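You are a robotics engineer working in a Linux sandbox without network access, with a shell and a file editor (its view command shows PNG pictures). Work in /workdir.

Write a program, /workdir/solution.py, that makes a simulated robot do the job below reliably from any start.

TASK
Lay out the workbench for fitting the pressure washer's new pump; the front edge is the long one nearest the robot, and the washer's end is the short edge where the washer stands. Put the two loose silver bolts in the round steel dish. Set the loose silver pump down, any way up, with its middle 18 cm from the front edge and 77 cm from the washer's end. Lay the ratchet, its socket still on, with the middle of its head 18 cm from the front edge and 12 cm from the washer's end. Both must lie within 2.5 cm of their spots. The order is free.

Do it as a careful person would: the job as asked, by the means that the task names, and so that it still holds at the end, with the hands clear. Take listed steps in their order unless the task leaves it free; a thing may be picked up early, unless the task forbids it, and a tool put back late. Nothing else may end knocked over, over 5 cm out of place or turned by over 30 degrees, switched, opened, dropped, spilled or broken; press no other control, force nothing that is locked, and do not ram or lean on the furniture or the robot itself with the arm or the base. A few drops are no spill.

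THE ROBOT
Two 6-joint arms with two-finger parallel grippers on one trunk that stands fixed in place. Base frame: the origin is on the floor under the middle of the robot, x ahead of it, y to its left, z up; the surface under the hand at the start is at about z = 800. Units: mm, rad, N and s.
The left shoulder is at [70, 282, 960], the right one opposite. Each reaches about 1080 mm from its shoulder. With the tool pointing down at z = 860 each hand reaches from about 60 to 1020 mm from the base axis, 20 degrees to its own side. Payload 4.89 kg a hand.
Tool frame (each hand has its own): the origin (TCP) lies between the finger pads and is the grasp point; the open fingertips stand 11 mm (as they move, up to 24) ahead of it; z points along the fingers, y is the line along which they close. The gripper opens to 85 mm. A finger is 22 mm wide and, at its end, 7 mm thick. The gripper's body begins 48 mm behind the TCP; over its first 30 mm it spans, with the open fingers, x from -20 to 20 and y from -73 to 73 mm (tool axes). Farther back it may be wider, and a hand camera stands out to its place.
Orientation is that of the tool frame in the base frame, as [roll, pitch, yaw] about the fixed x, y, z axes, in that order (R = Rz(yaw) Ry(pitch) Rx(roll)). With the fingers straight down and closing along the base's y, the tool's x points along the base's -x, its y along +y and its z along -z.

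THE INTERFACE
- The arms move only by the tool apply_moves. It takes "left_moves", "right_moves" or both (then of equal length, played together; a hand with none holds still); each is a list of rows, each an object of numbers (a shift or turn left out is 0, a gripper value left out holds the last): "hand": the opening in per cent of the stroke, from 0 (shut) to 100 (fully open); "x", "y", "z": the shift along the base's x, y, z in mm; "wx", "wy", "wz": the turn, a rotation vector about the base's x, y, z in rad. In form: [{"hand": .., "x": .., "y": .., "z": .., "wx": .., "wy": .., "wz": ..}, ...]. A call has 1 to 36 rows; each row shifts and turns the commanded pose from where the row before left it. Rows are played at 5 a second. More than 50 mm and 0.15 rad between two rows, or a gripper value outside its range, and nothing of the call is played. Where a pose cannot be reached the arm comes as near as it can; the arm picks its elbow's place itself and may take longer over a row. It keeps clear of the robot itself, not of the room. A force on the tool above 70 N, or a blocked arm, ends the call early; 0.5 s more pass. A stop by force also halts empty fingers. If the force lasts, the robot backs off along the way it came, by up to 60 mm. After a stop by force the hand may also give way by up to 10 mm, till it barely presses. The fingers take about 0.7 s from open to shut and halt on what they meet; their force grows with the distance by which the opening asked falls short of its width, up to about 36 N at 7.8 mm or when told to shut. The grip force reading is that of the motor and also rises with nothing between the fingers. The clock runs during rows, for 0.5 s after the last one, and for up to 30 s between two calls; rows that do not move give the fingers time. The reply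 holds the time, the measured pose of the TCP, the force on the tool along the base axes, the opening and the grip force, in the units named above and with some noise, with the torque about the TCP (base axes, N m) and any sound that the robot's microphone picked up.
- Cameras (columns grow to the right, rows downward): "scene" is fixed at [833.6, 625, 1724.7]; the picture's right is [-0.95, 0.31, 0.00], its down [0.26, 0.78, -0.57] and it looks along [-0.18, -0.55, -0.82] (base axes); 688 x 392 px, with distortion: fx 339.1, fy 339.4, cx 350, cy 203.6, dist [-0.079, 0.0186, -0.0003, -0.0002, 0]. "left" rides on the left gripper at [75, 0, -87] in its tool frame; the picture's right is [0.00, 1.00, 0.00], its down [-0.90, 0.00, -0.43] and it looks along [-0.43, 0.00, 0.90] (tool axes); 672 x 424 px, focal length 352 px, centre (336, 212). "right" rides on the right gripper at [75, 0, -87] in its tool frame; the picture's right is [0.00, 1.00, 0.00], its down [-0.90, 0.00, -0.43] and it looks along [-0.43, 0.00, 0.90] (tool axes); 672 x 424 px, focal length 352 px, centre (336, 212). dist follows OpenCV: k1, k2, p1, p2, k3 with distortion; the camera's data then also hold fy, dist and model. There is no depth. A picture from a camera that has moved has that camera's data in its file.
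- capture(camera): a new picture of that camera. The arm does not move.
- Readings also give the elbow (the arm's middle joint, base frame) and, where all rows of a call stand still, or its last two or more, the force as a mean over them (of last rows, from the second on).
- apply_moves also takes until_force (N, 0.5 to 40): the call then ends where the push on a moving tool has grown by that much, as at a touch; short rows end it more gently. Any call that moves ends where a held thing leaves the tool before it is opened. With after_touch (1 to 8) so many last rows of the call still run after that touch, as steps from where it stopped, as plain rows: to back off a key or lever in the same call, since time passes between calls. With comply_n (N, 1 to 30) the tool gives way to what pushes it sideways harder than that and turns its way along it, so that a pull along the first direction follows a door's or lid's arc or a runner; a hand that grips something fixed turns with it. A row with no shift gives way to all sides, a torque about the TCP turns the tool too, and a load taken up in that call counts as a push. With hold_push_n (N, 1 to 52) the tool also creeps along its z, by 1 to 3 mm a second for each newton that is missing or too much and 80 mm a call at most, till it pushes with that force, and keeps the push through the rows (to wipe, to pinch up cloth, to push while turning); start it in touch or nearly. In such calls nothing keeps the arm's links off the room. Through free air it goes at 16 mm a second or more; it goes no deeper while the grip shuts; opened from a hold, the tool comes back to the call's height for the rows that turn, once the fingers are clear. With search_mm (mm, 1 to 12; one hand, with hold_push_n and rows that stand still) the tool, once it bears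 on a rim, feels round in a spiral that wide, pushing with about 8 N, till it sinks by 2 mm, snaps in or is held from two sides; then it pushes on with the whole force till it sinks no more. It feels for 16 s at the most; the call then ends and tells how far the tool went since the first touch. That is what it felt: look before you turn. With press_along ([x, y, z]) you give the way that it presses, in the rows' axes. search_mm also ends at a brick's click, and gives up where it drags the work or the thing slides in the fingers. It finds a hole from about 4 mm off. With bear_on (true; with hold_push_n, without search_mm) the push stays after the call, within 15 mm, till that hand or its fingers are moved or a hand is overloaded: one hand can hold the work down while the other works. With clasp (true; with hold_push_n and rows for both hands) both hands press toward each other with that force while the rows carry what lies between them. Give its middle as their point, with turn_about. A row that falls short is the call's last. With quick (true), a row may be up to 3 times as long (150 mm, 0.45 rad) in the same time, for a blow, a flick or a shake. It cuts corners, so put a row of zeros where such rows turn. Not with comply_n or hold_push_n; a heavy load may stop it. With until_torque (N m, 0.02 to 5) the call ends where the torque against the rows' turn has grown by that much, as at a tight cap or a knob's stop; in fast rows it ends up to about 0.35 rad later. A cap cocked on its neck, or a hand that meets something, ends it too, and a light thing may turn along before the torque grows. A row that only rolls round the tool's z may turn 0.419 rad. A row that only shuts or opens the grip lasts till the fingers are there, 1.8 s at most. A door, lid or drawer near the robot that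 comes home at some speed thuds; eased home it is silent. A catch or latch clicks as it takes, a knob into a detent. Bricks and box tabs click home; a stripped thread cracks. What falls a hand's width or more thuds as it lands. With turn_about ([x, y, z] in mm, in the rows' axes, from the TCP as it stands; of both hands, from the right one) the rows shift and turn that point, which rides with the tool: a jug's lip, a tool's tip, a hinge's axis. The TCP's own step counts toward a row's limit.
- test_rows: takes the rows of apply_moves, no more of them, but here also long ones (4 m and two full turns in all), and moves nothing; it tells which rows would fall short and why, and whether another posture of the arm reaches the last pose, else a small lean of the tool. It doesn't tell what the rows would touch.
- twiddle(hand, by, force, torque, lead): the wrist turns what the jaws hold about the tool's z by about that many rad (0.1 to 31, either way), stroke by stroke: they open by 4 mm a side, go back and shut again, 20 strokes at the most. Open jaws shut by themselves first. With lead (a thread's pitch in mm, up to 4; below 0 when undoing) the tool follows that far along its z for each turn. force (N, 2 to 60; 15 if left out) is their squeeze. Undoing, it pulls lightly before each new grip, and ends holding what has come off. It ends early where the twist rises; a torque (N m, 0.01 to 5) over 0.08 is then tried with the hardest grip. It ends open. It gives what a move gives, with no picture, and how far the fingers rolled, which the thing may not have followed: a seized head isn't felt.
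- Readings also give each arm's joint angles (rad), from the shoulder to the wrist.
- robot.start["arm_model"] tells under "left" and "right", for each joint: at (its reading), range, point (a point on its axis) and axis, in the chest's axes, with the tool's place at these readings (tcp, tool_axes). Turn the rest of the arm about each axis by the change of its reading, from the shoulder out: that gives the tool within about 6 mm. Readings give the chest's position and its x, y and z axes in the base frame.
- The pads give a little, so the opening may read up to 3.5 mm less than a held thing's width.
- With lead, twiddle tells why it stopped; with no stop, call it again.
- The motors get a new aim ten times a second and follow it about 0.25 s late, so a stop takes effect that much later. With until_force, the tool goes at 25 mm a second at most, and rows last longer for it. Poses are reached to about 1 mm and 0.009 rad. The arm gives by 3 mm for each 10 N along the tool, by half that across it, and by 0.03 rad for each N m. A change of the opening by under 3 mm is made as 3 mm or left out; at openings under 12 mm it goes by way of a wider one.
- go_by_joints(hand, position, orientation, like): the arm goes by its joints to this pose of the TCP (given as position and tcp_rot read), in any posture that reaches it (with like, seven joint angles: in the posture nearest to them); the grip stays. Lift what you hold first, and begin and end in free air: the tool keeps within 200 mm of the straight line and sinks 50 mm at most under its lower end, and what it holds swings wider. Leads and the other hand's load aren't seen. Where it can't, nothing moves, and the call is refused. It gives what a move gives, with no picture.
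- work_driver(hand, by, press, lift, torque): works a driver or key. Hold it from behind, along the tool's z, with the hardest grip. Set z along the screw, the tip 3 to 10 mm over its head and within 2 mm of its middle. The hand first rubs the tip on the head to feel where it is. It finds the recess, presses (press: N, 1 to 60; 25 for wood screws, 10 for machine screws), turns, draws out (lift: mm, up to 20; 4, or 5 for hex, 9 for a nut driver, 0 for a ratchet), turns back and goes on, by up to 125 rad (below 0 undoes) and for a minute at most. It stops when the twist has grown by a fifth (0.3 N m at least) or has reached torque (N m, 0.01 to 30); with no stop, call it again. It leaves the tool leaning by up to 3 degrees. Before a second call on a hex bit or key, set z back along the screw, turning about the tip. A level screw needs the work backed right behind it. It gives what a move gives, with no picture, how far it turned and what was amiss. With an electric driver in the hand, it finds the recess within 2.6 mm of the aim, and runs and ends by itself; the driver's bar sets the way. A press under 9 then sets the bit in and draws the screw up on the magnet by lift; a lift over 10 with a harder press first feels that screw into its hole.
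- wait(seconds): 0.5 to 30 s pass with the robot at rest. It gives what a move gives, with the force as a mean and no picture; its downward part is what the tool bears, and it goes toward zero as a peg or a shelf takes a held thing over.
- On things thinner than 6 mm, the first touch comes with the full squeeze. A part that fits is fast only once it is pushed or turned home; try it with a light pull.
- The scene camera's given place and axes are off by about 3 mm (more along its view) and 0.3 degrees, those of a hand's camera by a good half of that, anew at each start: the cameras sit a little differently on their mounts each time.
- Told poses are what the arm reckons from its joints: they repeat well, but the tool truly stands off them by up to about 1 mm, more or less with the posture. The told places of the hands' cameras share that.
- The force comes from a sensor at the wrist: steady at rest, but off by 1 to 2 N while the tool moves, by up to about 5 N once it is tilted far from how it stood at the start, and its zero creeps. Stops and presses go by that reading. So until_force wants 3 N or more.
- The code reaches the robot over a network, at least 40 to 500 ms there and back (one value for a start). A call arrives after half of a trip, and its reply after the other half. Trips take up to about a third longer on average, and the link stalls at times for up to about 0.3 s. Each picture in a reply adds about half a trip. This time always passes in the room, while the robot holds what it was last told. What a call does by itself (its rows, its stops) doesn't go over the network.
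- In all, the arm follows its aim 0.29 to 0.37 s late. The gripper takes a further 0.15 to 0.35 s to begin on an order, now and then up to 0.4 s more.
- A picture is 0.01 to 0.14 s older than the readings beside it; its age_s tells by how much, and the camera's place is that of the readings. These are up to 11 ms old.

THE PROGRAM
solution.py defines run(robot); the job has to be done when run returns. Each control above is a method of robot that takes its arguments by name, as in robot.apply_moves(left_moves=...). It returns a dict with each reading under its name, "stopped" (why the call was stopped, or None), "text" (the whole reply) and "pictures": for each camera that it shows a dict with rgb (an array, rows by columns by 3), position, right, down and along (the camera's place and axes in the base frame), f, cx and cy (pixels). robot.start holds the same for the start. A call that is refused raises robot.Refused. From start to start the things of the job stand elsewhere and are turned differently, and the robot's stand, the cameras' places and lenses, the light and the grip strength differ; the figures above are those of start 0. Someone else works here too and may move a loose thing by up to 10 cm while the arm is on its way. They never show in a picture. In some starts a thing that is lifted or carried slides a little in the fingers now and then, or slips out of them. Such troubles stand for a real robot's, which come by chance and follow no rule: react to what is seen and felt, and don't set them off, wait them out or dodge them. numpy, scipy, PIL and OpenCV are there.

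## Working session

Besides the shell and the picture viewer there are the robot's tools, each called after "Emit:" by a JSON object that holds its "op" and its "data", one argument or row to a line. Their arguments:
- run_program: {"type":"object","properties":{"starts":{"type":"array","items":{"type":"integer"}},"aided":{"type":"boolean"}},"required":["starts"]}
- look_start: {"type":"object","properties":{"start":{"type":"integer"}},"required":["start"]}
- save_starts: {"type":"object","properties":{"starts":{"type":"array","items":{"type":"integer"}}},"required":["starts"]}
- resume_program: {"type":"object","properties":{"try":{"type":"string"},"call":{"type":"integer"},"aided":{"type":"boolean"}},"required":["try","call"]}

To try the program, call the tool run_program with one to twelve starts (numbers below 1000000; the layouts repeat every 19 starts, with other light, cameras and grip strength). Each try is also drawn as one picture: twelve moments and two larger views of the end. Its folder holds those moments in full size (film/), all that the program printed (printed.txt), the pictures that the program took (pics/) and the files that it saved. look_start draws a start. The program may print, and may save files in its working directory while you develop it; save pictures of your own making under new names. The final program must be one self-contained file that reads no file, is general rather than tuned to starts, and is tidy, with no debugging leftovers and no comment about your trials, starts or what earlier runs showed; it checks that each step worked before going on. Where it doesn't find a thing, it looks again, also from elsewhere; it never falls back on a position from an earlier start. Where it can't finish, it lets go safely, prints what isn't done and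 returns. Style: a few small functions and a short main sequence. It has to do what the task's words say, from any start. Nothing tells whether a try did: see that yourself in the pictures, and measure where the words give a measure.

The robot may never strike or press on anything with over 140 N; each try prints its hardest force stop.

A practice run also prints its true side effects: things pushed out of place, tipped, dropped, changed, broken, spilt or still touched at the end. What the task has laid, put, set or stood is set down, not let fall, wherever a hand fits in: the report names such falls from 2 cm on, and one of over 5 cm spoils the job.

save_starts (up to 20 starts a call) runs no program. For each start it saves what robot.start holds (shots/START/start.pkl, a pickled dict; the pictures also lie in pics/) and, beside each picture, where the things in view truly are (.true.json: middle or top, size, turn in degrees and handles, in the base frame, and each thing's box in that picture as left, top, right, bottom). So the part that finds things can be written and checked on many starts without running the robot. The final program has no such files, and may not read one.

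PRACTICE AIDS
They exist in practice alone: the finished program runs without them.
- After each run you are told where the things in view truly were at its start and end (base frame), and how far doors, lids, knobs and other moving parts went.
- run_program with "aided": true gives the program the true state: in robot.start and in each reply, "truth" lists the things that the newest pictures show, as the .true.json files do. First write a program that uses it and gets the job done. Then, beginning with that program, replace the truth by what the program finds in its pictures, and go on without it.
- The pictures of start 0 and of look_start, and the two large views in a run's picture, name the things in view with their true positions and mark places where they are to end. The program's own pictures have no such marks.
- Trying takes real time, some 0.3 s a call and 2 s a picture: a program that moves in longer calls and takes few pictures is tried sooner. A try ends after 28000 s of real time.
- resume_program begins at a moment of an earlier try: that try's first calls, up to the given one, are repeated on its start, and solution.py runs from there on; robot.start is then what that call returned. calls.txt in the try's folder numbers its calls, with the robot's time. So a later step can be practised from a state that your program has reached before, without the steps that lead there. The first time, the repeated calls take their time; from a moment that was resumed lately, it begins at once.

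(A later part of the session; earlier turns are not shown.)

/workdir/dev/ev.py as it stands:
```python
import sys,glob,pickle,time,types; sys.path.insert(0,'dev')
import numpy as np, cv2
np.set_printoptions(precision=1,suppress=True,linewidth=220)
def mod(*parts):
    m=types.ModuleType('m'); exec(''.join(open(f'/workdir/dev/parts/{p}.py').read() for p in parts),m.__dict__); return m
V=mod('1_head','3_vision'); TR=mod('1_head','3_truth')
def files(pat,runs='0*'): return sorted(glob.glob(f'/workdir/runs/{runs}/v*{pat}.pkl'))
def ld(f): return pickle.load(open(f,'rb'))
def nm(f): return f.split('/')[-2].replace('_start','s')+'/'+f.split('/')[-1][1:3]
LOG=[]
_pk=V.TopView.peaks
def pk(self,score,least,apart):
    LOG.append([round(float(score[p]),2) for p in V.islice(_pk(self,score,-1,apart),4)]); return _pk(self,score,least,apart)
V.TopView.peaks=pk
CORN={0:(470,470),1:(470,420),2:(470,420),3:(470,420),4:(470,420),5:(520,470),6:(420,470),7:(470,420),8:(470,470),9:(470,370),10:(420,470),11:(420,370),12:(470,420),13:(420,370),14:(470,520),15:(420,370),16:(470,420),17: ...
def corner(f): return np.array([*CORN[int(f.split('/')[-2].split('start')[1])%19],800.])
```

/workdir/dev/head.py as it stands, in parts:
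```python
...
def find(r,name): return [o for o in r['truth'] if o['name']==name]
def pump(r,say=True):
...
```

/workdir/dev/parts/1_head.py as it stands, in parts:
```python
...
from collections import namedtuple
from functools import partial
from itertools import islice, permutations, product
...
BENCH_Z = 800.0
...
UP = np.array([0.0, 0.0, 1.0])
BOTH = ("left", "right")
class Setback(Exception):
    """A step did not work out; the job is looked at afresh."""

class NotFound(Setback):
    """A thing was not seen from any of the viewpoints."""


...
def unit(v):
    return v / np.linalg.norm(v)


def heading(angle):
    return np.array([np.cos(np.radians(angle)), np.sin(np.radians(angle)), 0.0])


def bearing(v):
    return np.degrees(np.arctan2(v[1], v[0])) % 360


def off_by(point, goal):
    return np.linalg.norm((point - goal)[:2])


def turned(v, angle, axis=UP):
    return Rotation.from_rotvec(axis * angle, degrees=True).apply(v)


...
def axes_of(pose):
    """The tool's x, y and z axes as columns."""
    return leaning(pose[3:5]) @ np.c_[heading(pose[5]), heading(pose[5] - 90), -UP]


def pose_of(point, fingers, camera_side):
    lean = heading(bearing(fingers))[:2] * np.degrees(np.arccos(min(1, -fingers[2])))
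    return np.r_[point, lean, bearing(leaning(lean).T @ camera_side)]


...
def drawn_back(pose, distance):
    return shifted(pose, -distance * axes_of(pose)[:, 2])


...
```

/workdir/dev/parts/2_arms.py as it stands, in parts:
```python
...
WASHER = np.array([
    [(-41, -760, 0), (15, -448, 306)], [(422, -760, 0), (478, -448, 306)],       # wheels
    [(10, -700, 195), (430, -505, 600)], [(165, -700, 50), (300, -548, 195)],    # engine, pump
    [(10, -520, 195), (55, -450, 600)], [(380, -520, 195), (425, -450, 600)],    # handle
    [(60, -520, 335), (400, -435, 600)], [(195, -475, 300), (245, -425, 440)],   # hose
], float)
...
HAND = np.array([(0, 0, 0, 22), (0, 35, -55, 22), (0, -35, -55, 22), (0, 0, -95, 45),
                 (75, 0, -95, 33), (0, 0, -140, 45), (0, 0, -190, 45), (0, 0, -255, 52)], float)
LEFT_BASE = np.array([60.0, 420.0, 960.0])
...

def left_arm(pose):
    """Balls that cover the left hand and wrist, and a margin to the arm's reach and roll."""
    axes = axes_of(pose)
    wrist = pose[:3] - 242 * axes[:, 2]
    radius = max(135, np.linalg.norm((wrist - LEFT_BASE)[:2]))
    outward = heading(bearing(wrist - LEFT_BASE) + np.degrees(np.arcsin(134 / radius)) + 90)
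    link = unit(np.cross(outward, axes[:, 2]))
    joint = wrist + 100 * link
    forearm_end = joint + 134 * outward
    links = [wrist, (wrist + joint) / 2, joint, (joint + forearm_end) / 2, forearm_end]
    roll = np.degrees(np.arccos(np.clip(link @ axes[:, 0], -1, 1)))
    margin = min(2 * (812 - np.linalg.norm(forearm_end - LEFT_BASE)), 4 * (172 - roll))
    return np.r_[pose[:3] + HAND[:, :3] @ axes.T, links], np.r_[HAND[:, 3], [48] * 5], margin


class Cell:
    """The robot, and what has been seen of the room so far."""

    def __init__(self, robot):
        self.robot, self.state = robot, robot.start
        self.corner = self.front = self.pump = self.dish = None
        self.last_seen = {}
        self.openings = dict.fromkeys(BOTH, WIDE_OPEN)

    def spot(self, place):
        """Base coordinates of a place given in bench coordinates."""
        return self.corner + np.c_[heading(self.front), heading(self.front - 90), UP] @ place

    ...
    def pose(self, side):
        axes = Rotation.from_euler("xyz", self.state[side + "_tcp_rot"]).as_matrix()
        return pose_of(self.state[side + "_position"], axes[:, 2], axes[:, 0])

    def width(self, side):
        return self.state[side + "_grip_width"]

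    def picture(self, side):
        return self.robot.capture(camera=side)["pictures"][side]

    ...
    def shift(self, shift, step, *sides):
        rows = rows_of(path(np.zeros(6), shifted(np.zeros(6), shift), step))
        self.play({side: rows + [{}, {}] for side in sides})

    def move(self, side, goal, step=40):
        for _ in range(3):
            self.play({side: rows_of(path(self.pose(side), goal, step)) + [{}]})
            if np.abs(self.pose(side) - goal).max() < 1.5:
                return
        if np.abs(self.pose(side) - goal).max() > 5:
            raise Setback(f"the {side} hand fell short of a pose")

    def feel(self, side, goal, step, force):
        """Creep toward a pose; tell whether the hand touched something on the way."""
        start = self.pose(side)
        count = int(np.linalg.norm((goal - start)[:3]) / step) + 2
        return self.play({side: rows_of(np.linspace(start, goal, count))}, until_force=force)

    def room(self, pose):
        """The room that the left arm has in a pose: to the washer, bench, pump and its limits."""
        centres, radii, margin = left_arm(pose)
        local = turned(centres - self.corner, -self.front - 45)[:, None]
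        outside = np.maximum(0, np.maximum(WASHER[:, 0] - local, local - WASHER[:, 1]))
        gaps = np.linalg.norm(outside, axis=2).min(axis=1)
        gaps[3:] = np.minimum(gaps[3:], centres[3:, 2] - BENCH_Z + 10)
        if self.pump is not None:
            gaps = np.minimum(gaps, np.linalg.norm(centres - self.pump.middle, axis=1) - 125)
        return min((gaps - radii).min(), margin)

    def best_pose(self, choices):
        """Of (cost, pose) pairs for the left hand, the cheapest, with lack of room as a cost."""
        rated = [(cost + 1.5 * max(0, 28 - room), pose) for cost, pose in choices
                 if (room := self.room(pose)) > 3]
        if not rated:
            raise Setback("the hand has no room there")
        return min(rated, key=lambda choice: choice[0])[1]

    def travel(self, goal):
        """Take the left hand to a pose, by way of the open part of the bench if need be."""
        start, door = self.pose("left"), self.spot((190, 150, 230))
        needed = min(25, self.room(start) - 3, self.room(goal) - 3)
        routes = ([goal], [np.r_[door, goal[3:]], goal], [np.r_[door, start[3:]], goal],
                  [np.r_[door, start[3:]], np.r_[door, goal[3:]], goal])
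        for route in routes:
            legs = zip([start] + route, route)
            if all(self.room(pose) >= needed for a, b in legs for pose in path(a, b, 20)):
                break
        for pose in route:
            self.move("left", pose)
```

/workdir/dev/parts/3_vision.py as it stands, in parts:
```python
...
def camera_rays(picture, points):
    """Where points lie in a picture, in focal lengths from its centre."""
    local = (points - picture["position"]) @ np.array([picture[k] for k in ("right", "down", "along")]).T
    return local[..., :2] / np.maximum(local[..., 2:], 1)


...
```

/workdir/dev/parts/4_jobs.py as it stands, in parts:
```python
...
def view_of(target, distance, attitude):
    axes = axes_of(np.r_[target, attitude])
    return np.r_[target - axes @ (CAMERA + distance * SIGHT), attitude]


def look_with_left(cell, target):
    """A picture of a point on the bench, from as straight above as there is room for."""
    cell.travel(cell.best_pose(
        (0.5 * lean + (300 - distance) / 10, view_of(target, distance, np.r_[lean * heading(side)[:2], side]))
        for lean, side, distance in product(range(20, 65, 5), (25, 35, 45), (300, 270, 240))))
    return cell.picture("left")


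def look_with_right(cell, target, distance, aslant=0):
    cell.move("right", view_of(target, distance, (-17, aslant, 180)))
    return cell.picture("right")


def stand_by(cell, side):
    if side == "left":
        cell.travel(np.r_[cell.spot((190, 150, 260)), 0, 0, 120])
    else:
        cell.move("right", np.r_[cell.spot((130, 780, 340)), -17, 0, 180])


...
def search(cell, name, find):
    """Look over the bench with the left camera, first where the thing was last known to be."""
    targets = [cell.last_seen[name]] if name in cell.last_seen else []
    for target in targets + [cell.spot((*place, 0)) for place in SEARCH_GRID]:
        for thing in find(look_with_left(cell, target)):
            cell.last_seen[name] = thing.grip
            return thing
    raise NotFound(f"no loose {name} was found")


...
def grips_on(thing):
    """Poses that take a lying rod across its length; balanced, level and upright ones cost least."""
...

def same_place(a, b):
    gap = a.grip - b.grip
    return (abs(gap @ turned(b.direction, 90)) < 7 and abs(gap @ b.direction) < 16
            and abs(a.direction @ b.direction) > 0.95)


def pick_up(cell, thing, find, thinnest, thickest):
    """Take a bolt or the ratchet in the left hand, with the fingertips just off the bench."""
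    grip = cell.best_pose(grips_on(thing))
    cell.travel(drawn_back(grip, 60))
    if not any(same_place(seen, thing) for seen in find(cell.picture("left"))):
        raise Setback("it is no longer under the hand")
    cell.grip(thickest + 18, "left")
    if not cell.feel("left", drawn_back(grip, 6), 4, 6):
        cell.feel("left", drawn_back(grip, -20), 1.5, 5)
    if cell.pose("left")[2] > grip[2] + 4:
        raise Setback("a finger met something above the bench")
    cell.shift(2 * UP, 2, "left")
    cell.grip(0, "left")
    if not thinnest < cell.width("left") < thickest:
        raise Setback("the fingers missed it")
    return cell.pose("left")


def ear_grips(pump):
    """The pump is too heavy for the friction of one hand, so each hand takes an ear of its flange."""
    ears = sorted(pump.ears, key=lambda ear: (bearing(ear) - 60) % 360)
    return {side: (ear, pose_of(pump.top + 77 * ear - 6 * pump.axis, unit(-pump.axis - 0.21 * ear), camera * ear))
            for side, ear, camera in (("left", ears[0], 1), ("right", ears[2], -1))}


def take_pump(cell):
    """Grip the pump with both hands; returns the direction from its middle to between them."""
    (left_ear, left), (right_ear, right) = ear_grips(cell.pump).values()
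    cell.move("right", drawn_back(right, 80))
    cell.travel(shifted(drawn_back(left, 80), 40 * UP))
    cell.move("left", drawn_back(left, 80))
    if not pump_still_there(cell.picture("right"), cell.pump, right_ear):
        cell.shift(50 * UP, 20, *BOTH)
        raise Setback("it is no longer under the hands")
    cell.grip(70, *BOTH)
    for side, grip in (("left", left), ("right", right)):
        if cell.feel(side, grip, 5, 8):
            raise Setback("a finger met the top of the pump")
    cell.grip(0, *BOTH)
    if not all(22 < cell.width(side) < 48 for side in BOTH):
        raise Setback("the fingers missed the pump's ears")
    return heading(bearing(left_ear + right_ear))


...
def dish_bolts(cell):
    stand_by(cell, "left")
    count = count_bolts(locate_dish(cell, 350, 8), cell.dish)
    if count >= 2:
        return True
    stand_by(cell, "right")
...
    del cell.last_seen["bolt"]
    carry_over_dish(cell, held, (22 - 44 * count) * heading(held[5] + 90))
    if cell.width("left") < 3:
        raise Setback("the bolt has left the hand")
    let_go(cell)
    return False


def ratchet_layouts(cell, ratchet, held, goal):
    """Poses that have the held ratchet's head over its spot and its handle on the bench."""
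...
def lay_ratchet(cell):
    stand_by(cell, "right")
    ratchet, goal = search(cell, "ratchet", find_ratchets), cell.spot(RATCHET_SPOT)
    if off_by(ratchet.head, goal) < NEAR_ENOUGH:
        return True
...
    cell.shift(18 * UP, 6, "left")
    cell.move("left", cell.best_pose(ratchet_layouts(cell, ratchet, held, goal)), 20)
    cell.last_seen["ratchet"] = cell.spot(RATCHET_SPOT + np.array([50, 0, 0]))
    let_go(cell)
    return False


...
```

```bash
cd /workdir; cat > dev/l.py <<'E'
from ev import *
import re
M=mod('1_head','2_arms','3_vision','4_jobs')
mir=np.array([1,-1,1,1,-1,-1])
print('limit',M.left_arm(np.array([834.9,-158.3,976.2,-10.9,-12.5,203.5])*mir)[2],M.left_arm(np.array([835.5,-159,969.8,-11.2,-12.7,203.5])*mir)[2])
for d in sorted(glob.glob('/workdir/runs/013*')+glob.glob('/workdir/runs/012*10[13]')+glob.glob('/workdir/runs/014*5002')):
    ms={'l':[], 'r':[]}
    for l in open(d+'/log.txt'):
        for s,v in re.findall(r'([lr]) \[(.*?)\] F',l):
            p=np.array(v.split(),float)
            if s=='r' or 'pump' in l: ms[s].append((round(M.left_arm(p*(mir if s=='r' else 1))[2]),l[7:28],p))
    print(d[-10:],[min(m,key=lambda x:x[0]) for m in ms.values()])
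class R: start={}
for cor in ((470,420),(520,470),(420,370)):
    c=M.Cell(R); c.corner=np.array([*cor,800.]); c.front=0
    o=[]
    for g in M.SEARCH_GRID+[(500,140),(520,146),(480,100),(480,200),(520,60),(400,250)]:
        t=c.spot((*g,0))
        try:
            p=c.best_pose((0.5 * lean + (300 - distance) / 10, M.view_of(t, distance, np.r_[lean * M.heading(side)[:2], side])) for lean, side, distance in M.product(range(20, 65, 5), (25, 35, 45), (300, 270, 240)))
            o.append((g,round(c.room(p)),round(np.linalg.norm(p[3:5]))))
        except M.Setback: o.append((g,None))
    print(cor,o)
E
python3 dev/l.py
```

```text
limit -10.151872597614101 -9.6335096227358
2_start101 [(270, 'shift  lay_pump      ', array([ 552.7, -232.2,  943.1,   -1.5,  -19.3,  129.3])), (158, 'move   take_pump     ', array([ 717.5, -258.3,  994.1,  -21.9,  -11.1,  180. ]))]
2_start103 [(245, 'shift  lay_pump      ', array([ 595.8, -234.4,  945.5,    4.4,  -19.7,  131.4])), (18, 'move   take_pump     ', array([ 774.1, -126.2, 1006.7,  -15.2,  -11.3,  182.6]))]
3_start107 [(145, 'shift  lay_pump      ', array([ 593. , -286.7,  952.7,    4.8,  -16.1,  132. ])), (60, 'move   take_pump     ', array([ 772. , -175.9, 1011.5,  -15.2,   -8.7,  183.6]))]
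3_start108 [(135, 'shift  lay_pump      ', array([ 546.7, -334.8,  945.2,    4.4,  -17.5,  131.6])), (209, 'move   survey_bench  ', array([ 610. , -219.8, 1124.7,  -21.9,   -0.3,  180. ]))]
3_start109 [(304, 'shift  lay_pump      ', array([ 591.4, -188.7,  947.9,    5.2,  -17.4,  131.1])), (35, 'move   look_with_righ', array([ 666.1,   95.4, 1042.4,  -16.9,    8.1,  179.7]))]
3_start110 [(130, 'shift  lay_pump      ', array([ 544.6, -337.9,  949. ,    5.3,  -16.8,  131.4])), (210, 'move   survey_bench  ', array([ 609.6, -219.4, 1124.6,  -21.8,   -0.2,  180. ]))]
3_start111 [(146, 'shift  lay_pump      ', array([ 591.3, -287.1,  952.7,    5.3,  -15.6,  132.1])), (145, 'move   look_with_righ', array([ 656.4, -176.7, 1128.5,  -17.2,    0.1,  180.1]))]
3_start112 [(138, 'shift  lay_pump      ', array([ 544.5, -332.7,  947.1,    4.1,  -17.4,  131.4])), (209, 'move   survey_bench  ', array([ 609.7, -219.4, 1124.2,  -21.9,   -0.3,  180.1]))]
3_start113 [(116, 'shift  lay_pump      ', array([ 601.4, -287.2,  941.4,   -1. ,  -17.2,  132.3])), (99, 'grip   take_pump     ', array([ 768.2, -307.6,  992. ,  -20.9,  -10.5,  183.8]))]
3_start114 [(217, 'shift  lay_pump      ', array([ 597.4, -233.5,  944.9,   -1. ,  -20.2,  133.3])), (55, 'move   take_pump     ', array([674.4, -28.7, 991.6, -20.9, -13.3, 183.5]))]
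3_start115 [(147, 'shift  lay_pump      ', array([ 597.5, -282.4,  942.4,   -0.2,  -19.4,  133. ])), (86, 'move   take_pump     ', array([ 770.1, -299.7,  991.8,  -21.2,  -14. ,  183.7]))]
3_start116 [(154, 'shift  lay_pump      ', array([ 596.2, -283.3,  950.4,    4.8,  -17.1,  131.2])), (117, 'move   look_with_righ', array([ 711.2, -327.1, 1127.5,  -17.1,   -0. ,  180. ]))]
3_start117 [(146, 'shift  lay_pump      ', array([ 591.7, -288.2,  950.4,    5.5,  -15.6,  131.4])), (130, 'move   look_with_righ', array([ 705.3, -327.1, 1124.8,  -17. ,    0. ,  180. ]))]
3_start118 [(150, 'shift  lay_pump      ', array([ 591.9, -285.3,  950.8,    5.4,  -15.7,  131.4])), (145, 'move   look_with_righ', array([ 657.4, -177.1, 1128.6,  -16.9,   -0.4,  180. ]))]
_start5002 [(157, 'shift  lay_pump      ', array([ 650.8, -236.6,  945.4,    4.1,  -18.3,  131.6])), (-1, 'move   take_pump     ', array([ 755.8,  -68.6, 1004. ,  -15.9,  -10.8,  183.3]))]
(470, 420) [((450, 140), 31, 35), ((280, 130), 83, 20), ((330, 270), 38, 40), ((550, 150), 6, 60), ((170, 300), 105, 20), ((110, 120), 86, 20), ((430, 50), 55, 20), ((200, 480), 139, 20), ((500, 140), 27, 55), ((520, 146), 19, 55), ((480, 100), 28, 25), ((480, 200), None), ((520, 60), 34, 30), ((400, 250), 23, 60)]
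(520, 470) [((450, 140), 31, 35), ((280, 130), 64, 20), ((330, 270), 38, 40), ((550, 150), 6, 60), ((170, 300), 105, 20), ((110, 120), 60, 20), ((430, 50), 41, 20), ((200, 480), 139, 20), ((500, 140), 27, 55), ((520, 146), 19, 55), ((480, 100), 28, 25), ((480, 200), None), ((520, 60), 34, 30), ((400, 250), 23, 60)]
(420, 370) [((450, 140), 31, 35), ((280, 130), 106, 20), ((330, 270), 38, 40), ((550, 150), 6, 60), ((170, 300), 105, 20), ((110, 120), 119, 20), ((430, 50), 58, 20), ((200, 480), 139, 20), ((500, 140), 27, 55), ((520, 146), 19, 55), ((480, 100), 28, 25), ((480, 200), None), ((520, 60), 34, 30), ((400, 250), 23, 60)]
```

```bash
cd /workdir; python3 - <<'E'
p='dev/parts/2_arms.py'; s=open(p).read()
a=s.index('def left_arm(pose)'); b=s.index('class Cell')
s=s[:a]+'''def arm_balls(side, pose):
    """Balls that cover a hand and its wrist, and a margin to the arm's reach and roll."""
    mirror = np.array([1, 1 if side == "left" else -1, 1])
    tcp, axes = mirror * pose[:3], mirror[:, None] * axes_of(pose)
    wrist = tcp - 242 * axes[:, 2]
    radius = max(135, off_by(wrist, LEFT_BASE))
    outward = heading(bearing(wrist - LEFT_BASE) + np.degrees(np.arcsin(134 / radius)) + 90)
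    link = unit(np.cross(outward, axes[:, 2]))
    joint = wrist + 100 * link
    forearm_end = joint + 134 * outward
    links = [wrist, (wrist + joint) / 2, joint, (joint + forearm_end) / 2, forearm_end]
    roll = np.degrees(np.arccos(np.clip(link @ axes[:, 0], -1, 1)))
    margin = min(2 * (812 - np.linalg.norm(forearm_end - LEFT_BASE)), 4 * (172 - roll))
    return mirror * np.r_[tcp + HAND[:, :3] @ axes.T, links], np.r_[HAND[:, 3], [48] * 5], margin


def cheapest(choices, room):
    """Of (cost, choice) pairs, the choice that costs least, with lack of room as a further cost."""
    rated = [(cost + 1.5 * max(0, 28 - gap), choice) for cost, choice in choices if (gap := room(choice)) > 3]
    if not rated:
        raise NoRoom("the hand has no room there")
    return min(rated, key=lambda pair: pair[0])[1]


'''+s[b:]
a=s.index('    def room(self, pose)'); b=s.index('    def travel')
s=s[:a]+'''    def room(self, pose, side="left", mind_pump=True):
        """The room that an arm has in a pose: to the washer, the bench, the pump and its limits."""
        centres, radii, margin = arm_balls(side, pose)
        local = turned(centres - self.corner, -self.front - 45)[:, None]
        outside = np.maximum(0, np.maximum(WASHER[:, 0] - local, local - WASHER[:, 1]))
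        gaps = np.linalg.norm(outside, axis=2).min(axis=1)
        gaps[3:] = np.minimum(gaps[3:], centres[3:, 2] - BENCH_Z + 10)
        if mind_pump and self.pump is not None:
            gaps = np.minimum(gaps, np.linalg.norm(centres - self.pump.middle, axis=1) - 125)
        return min((gaps - radii).min(), margin)

'''+s[b:]
open(p,'w').write(s)

p='dev/parts/1_head.py'; s=open(p).read()
s=s.replace('''class NotFound(Setback):''','''class NoRoom(Setback):
    """No pose was found that the arm can reach without touching something."""


class NotFound(Setback):''')
open(p,'w').write(s)

p='dev/parts/4_jobs.py'; s=open(p).read()
a=s.index('def look_with_left'); b=s.index('def stand_by')
s=s[:a]+'''def look_with_left(cell, target):
    """A picture of a point on the bench, from as straight above as there is room for."""
    views = ((0.5 * lean + (300 - distance) / 10, view_of(target, distance, np.r_[lean * heading(side)[:2], side]))
             for lean, side, distance in product(range(20, 60, 5), (25, 35, 45), (300, 270, 240)))
    cell.travel(cheapest(views, cell.room))
    return cell.picture("left")


def look_with_right(cell, target, distance, aslant=0):
    """A picture of a point, from above or aslant; what is far away is seen from nearer by."""
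    views = ((tilt, view_of(target, distance, (tilt - 17, aslant + tilt / 2, 180))) for tilt in range(0, 40, 4))
    cell.move("right", cheapest(views, partial(cell.room, side="right")))
    return cell.picture("right")


'''+s[b:]
s=s.replace('''        for thing in find(look_with_left(cell, target)):
            cell.last_seen[name] = thing.grip
            return thing
''','''        with suppress(NoRoom):
            for thing in find(look_with_left(cell, target)):
                cell.last_seen[name] = thing.grip
                return thing
''')
a=s.index('def same_place'); b=s.index('def take_pump')
s=s[:a]+'''def same_place(a, b):
    gap = a.grip - b.grip
    return (abs(gap @ turned(b.direction, 90)) < 8 and abs(gap @ b.direction) < 16
            and abs(a.direction @ b.direction) > 0.95)


def hover_over(cell, thing, find):
    """Bring the left hand over a rod, following it if it has moved; returns it and the grip."""
    for _ in range(3):
        grip = cheapest(grips_on(thing), cell.room)
        cell.travel(drawn_back(grip, 60))
        seen = min(find(cell.picture("left")), key=lambda rod: off_by(rod.grip, thing.grip), default=None)
        if seen is None:
            break
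        if same_place(seen, thing):
            return thing, grip
        thing = seen
    raise Setback("it is no longer under the hand")


def pick_up(cell, grip, thinnest, thickest):
    """Take a bolt or the ratchet in the left hand, with the fingertips just off the bench."""
    cell.grip(thickest + 18, "left")
    if not cell.feel("left", drawn_back(grip, 6), 4, 6):
        cell.feel("left", drawn_back(grip, -20), 1.5, 5)
    if cell.pose("left")[2] > grip[2] + 4:
        raise Setback("a finger met something above the bench")
    cell.shift(2 * UP, 2, "left")
    cell.grip(0, "left")
    if not thinnest < cell.width("left") < thickest:
        raise Setback("the fingers missed it")
    return cell.pose("left")


def ear_grip(pump, ear, camera_side):
    return pose_of(pump.top + 77 * ear - 6 * pump.axis, unit(-pump.axis - 0.21 * ear), camera_side)


def ear_grips(pump):
    """The pump is too heavy for the friction of one hand, so each hand takes an ear of its flange."""
    for left, right in permutations(pump.ears, 2):
        if left[1] - right[1] > 0.3 and left[0] < 0.7:
            grips = ear_grip(pump, left, left), ear_grip(pump, right, -np.sign(right[0]) * right)
            yield 30 * (left @ right), (left, right, *grips)


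'''+s[b:]
s=s.replace('''    (left_ear, left), (right_ear, right) = ear_grips(cell.pump).values()
''','''    def room(choice):
        return min(cell.room(drawn_back(grip, back), side, mind_pump=False)
                   for side, grip in zip(BOTH, choice[2:]) for back in (0, 80))

    left_ear, right_ear, left, right = cheapest(ear_grips(cell.pump), room)
''')
s=s.replace('''    held = pick_up(cell, search(cell, "bolt", find_bolts), find_bolts, 3, 11)
''','''    _, grip = hover_over(cell, search(cell, "bolt", find_bolts), find_bolts)
    held = pick_up(cell, grip, 3, 11)
''')
s=s.replace('''    held = pick_up(cell, ratchet, find_ratchets, 9, 22)
''','''    ratchet, grip = hover_over(cell, ratchet, find_ratchets)
    held = pick_up(cell, grip, 9, 22)
''')
s=s.replace('cell.best_pose(ratchet_layouts(cell, ratchet, held, goal))','cheapest(ratchet_layouts(cell, ratchet, held, goal), cell.room)')
open(p,'w').write(s)
p='dev/parts/1_head.py'; s=open(p).read()
s=s.replace('from functools','from contextlib import suppress\nfrom functools')
open(p,'w').write(s)
E
grep -n best_pose dev/parts/*.py; cat > dev/m.py <<'E'
from ev import *
M=mod('1_head','2_arms','3_vision','4_jobs')
class R: start={}
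def seen(pose,pts,c):
    ax=M.axes_of(pose); pic=dict(position=pose[:3]+ax@M.CAMERA,right=ax[:,1],down=ax@[-0.9,0,-0.43],along=ax@[-0.43,0,0.9])
    x,y=M.camera_rays(pic,pts).T
    fing=(y>0.12)&(abs(x)>0.33)&(abs(x)<0.55+0.7*(y-0.12)+2*np.maximum(0,y-0.35))
    ok=(abs(x)<0.94)&(abs(y)<0.59)&~fing
    sight=pic['along']-0.15*pic['down']; cen=pic['position']+sight*(806-pic['position'][2])/sight[2]
    ok&=(abs(pts-cen)[:,:2]<255).all(1)
    for t in np.linspace(0.02,0.9,25):
        q=pts+t*(pic['position']-pts); l=M.turned(q-c.corner,-45)[:,None]
        ok&=~((l>M.WASHER[:,0])&(l<M.WASHER[:,1])).all(2).any(1)
    return ok
c=M.Cell(R); c.corner=np.array([470,420,800.]); c.front=0
poses=[]
c.travel=poses.append; c.picture=lambda s:None
grid=eval(sys.argv[1])
for g in grid:
    try: M.look_with_left(c,c.spot((*g,0))); print(g,round(c.room(poses[-1])),poses[-1][3:])
    except M.NoRoom: print(g,'no room')
for e in range(20,480,25):
    rowb=rowr=''
    for f in range(40,680,25):
        g=c.spot((f,e,6)); ring=g+np.array([40*M.heading(a) for a in range(0,360,45)]+[[0,0,0]])
        k=[i for i,p in enumerate(poses) if seen(p,ring,c).all()]
        rowb+=' %s'%(k[0] if k else '.')
        rod=g+np.array([t*M.heading(54) for t in (-85,-60,-30,0,30,60,90)]+[-67*M.heading(54)+40*M.heading(144)])
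        k=[i for i,p in enumerate(poses) if seen(p,rod,c).all()]
        rowr+=' %s'%(k[0] if k else '.')
    print('%3d'%e,rowb,'  |',rowr)
print('   ',''.join('%-8d'%f for f in range(40,680,100)))
E
python3 dev/m.py "[(450, 140), (280, 130), (500, 140), (330, 270), (520, 60), (170, 300), (110, 120), (200, 480)]"
```

```text
(450, 140) 31 [31.7 14.8 25. ]
(280, 130) 83 [18.1  8.5 25. ]
(500, 140) 27 [49.8 23.2 25. ]
(330, 270) 38 [36.3 16.9 25. ]
(520, 60) 34 [27.2 12.7 25. ]
(170, 300) 105 [18.1  8.5 25. ]
(110, 120) 86 [18.1  8.5 25. ]
(200, 480) 139 [18.1  8.5 25. ]
 20  6 6 6 6 6 . 1 1 1 1 1 1 . 0 0 0 0 0 0 2 2 2 . . . .   |  . 6 6 . . . . . 1 1 . . . . . 0 0 0 2 2 2 2 2 . . .
 45  6 6 6 6 6 6 . 1 1 1 1 1 . 0 0 0 0 0 0 0 2 2 2 . . .   |  . 6 6 6 . . . . 1 1 1 . . . . 0 0 0 2 2 2 2 2 . . .
 70  6 6 6 6 6 6 . 1 1 1 1 1 1 3 0 0 0 0 0 0 2 2 2 2 . .   |  6 6 6 6 . . 1 1 1 1 1 . . . . 0 0 0 0 2 2 2 . . . .
 95  6 5 5 5 5 5 3 1 1 1 1 1 1 3 0 0 0 0 0 0 0 2 2 2 2 .   |  6 6 6 6 6 1 1 1 1 1 1 3 . 0 0 0 0 0 0 2 2 2 . . . .
120  5 5 5 5 5 1 1 1 1 1 1 1 1 1 0 0 0 0 0 0 0 2 2 2 2 2   |  6 6 5 5 1 1 1 1 1 1 1 0 0 0 0 0 0 0 0 2 2 2 2 . . .
145  5 5 5 1 1 1 1 1 1 1 1 1 0 0 0 0 0 0 0 0 0 0 2 2 . .   |  6 6 6 5 1 1 1 1 1 1 1 1 0 0 0 0 0 0 0 0 2 2 2 2 . .
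170  6 6 1 1 1 1 1 1 1 1 0 0 0 0 0 0 0 0 0 0 0 0 2 4 . .   |  6 6 6 5 1 1 1 1 1 1 1 1 0 0 0 0 0 0 0 0 2 2 2 2 2 .
195  6 6 5 1 1 1 1 1 1 1 1 0 0 0 0 0 0 0 0 0 0 0 . . . .   |  6 6 . . 5 1 1 1 1 1 3 1 1 0 0 0 0 . 0 0 0 2 2 2 . .
220  6 . 5 1 1 1 1 1 6 1 1 0 0 0 0 1 0 0 0 0 0 . . . . .   |  . . . 5 5 1 1 1 . 3 3 3 1 0 3 . . . 0 0 0 2 2 . . .
245  . . . 5 1 1 5 5 6 3 1 1 0 1 1 1 3 0 0 0 . . . . . .   |  . 5 5 5 5 5 5 3 3 3 3 3 1 1 . . . . . 0 0 0 . . . .
270  . . 5 5 5 5 5 5 3 3 3 1 1 1 1 1 1 . 0 2 . . . . . .   |  5 5 5 5 5 5 5 3 3 3 3 3 3 . . . . . . 0 0 . . . . .
295  5 5 5 5 5 5 3 3 3 3 . . . . 1 1 1 . 0 . . . . . . .   |  5 5 5 5 5 5 5 3 3 3 3 3 . . . . . . . 0 2 . . . . .
320  5 5 5 5 5 5 3 3 3 . . . . . . 1 . . 0 2 . . . . . .   |  5 5 5 5 5 5 5 5 3 3 3 . . . . . . . . . . . . . . .
345  5 5 5 5 5 5 5 3 3 . . . . . . . . . 0 0 2 . . . . .   |  5 5 5 5 5 5 5 5 3 3 . . . . . . . . . . . . . . . .
370  5 5 5 5 5 5 5 3 5 5 . . . . . . . . . . . . . . . .   |  5 5 5 5 5 7 7 5 5 . . . . . . . . . . . . . . . . .
395  5 5 5 5 7 5 5 5 5 5 . . . . . . . . . . . . . . . .   |  . 5 5 . . 7 7 5 5 . . . . . . . . . . . . . . . . .
420  5 . . . 7 7 5 5 5 5 5 . . . . . . . . . . . . . . .   |  . . . 7 7 7 7 7 . . . . . . . . . . . . . . . . . .
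445  . . . 7 7 7 7 5 5 5 5 5 . . . . . . . . . . . . . .   |  . . 7 7 7 7 7 7 5 . . . . . . . . . . . . . . . . .
470  . . 7 7 7 7 7 5 5 5 5 5 5 . . . . . . . . . . . . .   |  . 7 7 7 7 7 7 7 5 5 . . . . . . . . . . . . . . . .
    40      140     240     340     440     540     640     
```

```bash
cd /workdir; ls; ls dev dev/parts; cat dev/build.sh; wc -l dev/parts/*
```

```text
dev
pics
runs
shots
solution.py
start0
dev:
a.py
b.py
build.sh
c.py
d.py
dish.pkl
e.py
ev.py
f.py
feat.py
g.py
h.py
hand0.png
hand12.png
hand16.png
hand4.png
hand8.png
head.py
i.py
j.py
k.py
l.py
m.py
mos.py
parts
plan0.py
pumpframe.pkl
scene0.png
scene12.png
scene18.png
scene6.png
score.py
summ.py
summ2.py
util.py
v.png
washer.py

dev/parts:
1_head.py
2_arms.py
3_truth.py
3_vision.py
4_jobs.py
8_faults.py
9_dev.py
#!/bin/sh
cd /workdir/dev/parts; cat 1_head.py 2_arms.py 3_vision.py 4_jobs.py > /workdir/solution.py
[ "$1" = faults ] && cat 8_faults.py >> /workdir/solution.py
[ "$1" = final ] || cat 9_dev.py >> /workdir/solution.py
cd /workdir; python3 -B -c "import solution"
   98 dev/parts/1_head.py
  128 dev/parts/2_arms.py
   36 dev/parts/3_truth.py
  231 dev/parts/3_vision.py
  308 dev/parts/4_jobs.py
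   71 dev/parts/8_faults.py
   29 dev/parts/9_dev.py
  901 total
```

```bash
cd /workdir; cat dev/parts/1_head.py dev/parts/2_arms.py
```

```text
"""Lay out the workbench: the pump and the ratchet on their spots, the bolts in the dish.

Lengths are in mm, angles in degrees. A pose is the vector [x, y, z, lean x, lean y,
azimuth]: the TCP, the lean of the fingers from straight down, and the side of the hand
on which its camera stands. Bench coordinates are (from the front edge, from the washer's
end, above the top).
"""
from collections import namedtuple
from contextlib import suppress
from functools import partial
from itertools import islice, permutations, product

import cv2
import numpy as np
from scipy.optimize import least_squares
from scipy.spatial.transform import Rotation

BENCH_Z = 800.0
PUMP_SPOT = (180, 770, 0)
RATCHET_SPOT = (180, 120, 0)
NEAR_ENOUGH = 13
ATTEMPTS = 7
UP = np.array([0.0, 0.0, 1.0])
BOTH = ("left", "right")


class Setback(Exception):
    """A step did not work out; the job is looked at afresh."""


class NoRoom(Setback):
    """No pose was found that the arm can reach without touching something."""


class NotFound(Setback):
    """A thing was not seen from any of the viewpoints."""


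# ---------------------------------------------------------------- geometry

def unit(v):
    return v / np.linalg.norm(v)


def heading(angle):
    return np.array([np.cos(np.radians(angle)), np.sin(np.radians(angle)), 0.0])


def bearing(v):
    return np.degrees(np.arctan2(v[1], v[0])) % 360


def off_by(point, goal):
    return np.linalg.norm((point - goal)[:2])


def turned(v, angle, axis=UP):
    return Rotation.from_rotvec(axis * angle, degrees=True).apply(v)


def leaning(lean):
    return Rotation.from_rotvec([lean[1], -lean[0], 0], degrees=True).as_matrix()


def axes_of(pose):
    """The tool's x, y and z axes as columns."""
    return leaning(pose[3:5]) @ np.c_[heading(pose[5]), heading(pose[5] - 90), -UP]


def pose_of(point, fingers, camera_side):
    lean = heading(bearing(fingers))[:2] * np.degrees(np.arccos(min(1, -fingers[2])))
    return np.r_[point, lean, bearing(leaning(lean).T @ camera_side)]


def shifted(pose, shift):
    return pose + np.r_[shift, 0, 0, 0]


def drawn_back(pose, distance):
    return shifted(pose, -distance * axes_of(pose)[:, 2])


def path(start, goal, step):
    """Poses from start to goal, eased at both ends; step is the longest shift between two."""
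    change = goal - start
    rows = 1.5 * max(np.linalg.norm(change[:3]) / step, np.linalg.norm(change[3:]) / 6.5)
    t = np.linspace(0, 1, int(rows) + 2)
    return start + np.outer(3 * t ** 2 - 2 * t ** 3, change)


def rows_of(poses):
    rows = []
    for a, b in zip(poses, poses[1:]):
        turn = Rotation.from_matrix(axes_of(b) @ axes_of(a).T).as_rotvec()
        rows.append(dict(zip(("x", "y", "z", "wx", "wy", "wz"), map(float, [*(b - a)[:3], *turn]))))
    return rows


# ---------------------------------------------------------------- arms

# The washer stands across the bench's corner. Its outline, as boxes (low and high corner)
# in the axes: along its axle, out of its front, up; from the bench's corner.
WASHER = np.array([
    [(-41, -760, 0), (15, -448, 306)], [(422, -760, 0), (478, -448, 306)],       # wheels
    [(10, -700, 195), (430, -505, 600)], [(165, -700, 50), (300, -548, 195)],    # engine, pump
    [(10, -520, 195), (55, -450, 600)], [(380, -520, 195), (425, -450, 600)],    # handle
    [(60, -520, 335), (400, -435, 600)], [(195, -475, 300), (245, -425, 440)],   # hose
], float)
# Balls (x, y, z, radius) that cover the fingers, the gripper, its camera and the wrist.
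HAND = np.array([(0, 0, 0, 22), (0, 35, -55, 22), (0, -35, -55, 22), (0, 0, -95, 45),
                 (75, 0, -95, 33), (0, 0, -140, 45), (0, 0, -190, 45), (0, 0, -255, 52)], float)
LEFT_BASE = np.array([60.0, 420.0, 960.0])
FINGERTIP = 23
WIDE_OPEN = 85


def arm_balls(side, pose):
    """Balls that cover a hand and its wrist, and a margin to the arm's reach and roll."""
    mirror = np.array([1, 1 if side == "left" else -1, 1])
    tcp, axes = mirror * pose[:3], mirror[:, None] * axes_of(pose)
    wrist = tcp - 242 * axes[:, 2]
    radius = max(135, off_by(wrist, LEFT_BASE))
    outward = heading(bearing(wrist - LEFT_BASE) + np.degrees(np.arcsin(134 / radius)) + 90)
    link = unit(np.cross(outward, axes[:, 2]))
    joint = wrist + 100 * link
    forearm_end = joint + 134 * outward
    links = [wrist, (wrist + joint) / 2, joint, (joint + forearm_end) / 2, forearm_end]
    roll = np.degrees(np.arccos(np.clip(link @ axes[:, 0], -1, 1)))
    margin = min(2 * (812 - np.linalg.norm(forearm_end - LEFT_BASE)), 4 * (172 - roll))
    return mirror * np.r_[tcp + HAND[:, :3] @ axes.T, links], np.r_[HAND[:, 3], [48] * 5], margin


def cheapest(choices, room):
    """Of (cost, choice) pairs, the choice that costs least, with lack of room as a further cost."""
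    rated = [(cost + 1.5 * max(0, 28 - gap), choice) for cost, choice in choices if (gap := room(choice)) > 3]
    if not rated:
        raise NoRoom("the hand has no room there")
    return min(rated, key=lambda pair: pair[0])[1]


class Cell:
    """The robot, and what has been seen of the room so far."""

    def __init__(self, robot):
        self.robot, self.state = robot, robot.start
        self.corner = self.front = self.pump = self.dish = None
        self.last_seen = {}
        self.openings = dict.fromkeys(BOTH, WIDE_OPEN)

    def spot(self, place):
        """Base coordinates of a place given in bench coordinates."""
        return self.corner + np.c_[heading(self.front), heading(self.front - 90), UP] @ place

    def place(self, points):
        """Bench coordinates of points given in base coordinates."""
        return turned(points - self.corner, -self.front) * (1, -1, 1)

    def pose(self, side):
        axes = Rotation.from_euler("xyz", self.state[side + "_tcp_rot"]).as_matrix()
        return pose_of(self.state[side + "_position"], axes[:, 2], axes[:, 0])

    def width(self, side):
        return self.state[side + "_grip_width"]

    def picture(self, side):
        return self.robot.capture(camera=side)["pictures"][side]

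    def play(self, rows, **options):
        """Play rows for one or both hands; tell whether a touch that was asked for ended them."""
        for first in range(0, max(map(len, rows.values())), 36):
            moves = {side + "_moves": part[first:first + 36] for side, part in rows.items()}
            self.state = self.robot.apply_moves(**moves, **options)
            stopped = self.state["stopped"]
            if stopped and "as was asked" not in stopped:
                raise Setback(stopped)
            if stopped:
                return True
        return False

    def grip(self, opening, *sides):
        self.openings.update(dict.fromkeys(sides, opening))
        self.play({side: [{"hand": 100 * opening / WIDE_OPEN}, {}, {}] for side in sides})

    def shift(self, shift, step, *sides):
        rows = rows_of(path(np.zeros(6), shifted(np.zeros(6), shift), step))
        self.play({side: rows + [{}, {}] for side in sides})

    def move(self, side, goal, step=40):
        for _ in range(3):
            self.play({side: rows_of(path(self.pose(side), goal, step)) + [{}]})
            if np.abs(self.pose(side) - goal).max() < 1.5:
                return
        if np.abs(self.pose(side) - goal).max() > 5:
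            raise Setback(f"the {side} hand fell short of a pose")

    def feel(self, side, goal, step, force):
        """Creep toward a pose; tell whether the hand touched something on the way."""
        start = self.pose(side)
        count = int(np.linalg.norm((goal - start)[:3]) / step) + 2
        return self.play({side: rows_of(np.linspace(start, goal, count))}, until_force=force)

    def room(self, pose, side="left", mind_pump=True):
        """The room that an arm has in a pose: to the washer, the bench, the pump and its limits."""
        centres, radii, margin = arm_balls(side, pose)
        local = turned(centres - self.corner, -self.front - 45)[:, None]
        outside = np.maximum(0, np.maximum(WASHER[:, 0] - local, local - WASHER[:, 1]))
        gaps = np.linalg.norm(outside, axis=2).min(axis=1)
        gaps[3:] = np.minimum(gaps[3:], centres[3:, 2] - BENCH_Z + 10)
        if mind_pump and self.pump is not None:
            gaps = np.minimum(gaps, np.linalg.norm(centres - self.pump.middle, axis=1) - 125)
        return min((gaps - radii).min(), margin)

    def travel(self, goal):
        """Take the left hand to a pose, by way of the open part of the bench if need be."""
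        start, door = self.pose("left"), self.spot((190, 150, 230))
        needed = min(25, self.room(start) - 3, self.room(goal) - 3)
        routes = ([goal], [np.r_[door, goal[3:]], goal], [np.r_[door, start[3:]], goal],
                  [np.r_[door, start[3:]], np.r_[door, goal[3:]], goal])
        for route in routes:
            legs = zip([start] + route, route)
            if all(self.room(pose) >= needed for a, b in legs for pose in path(a, b, 20)):
                break
        for pose in route:
            self.move("left", pose)
```

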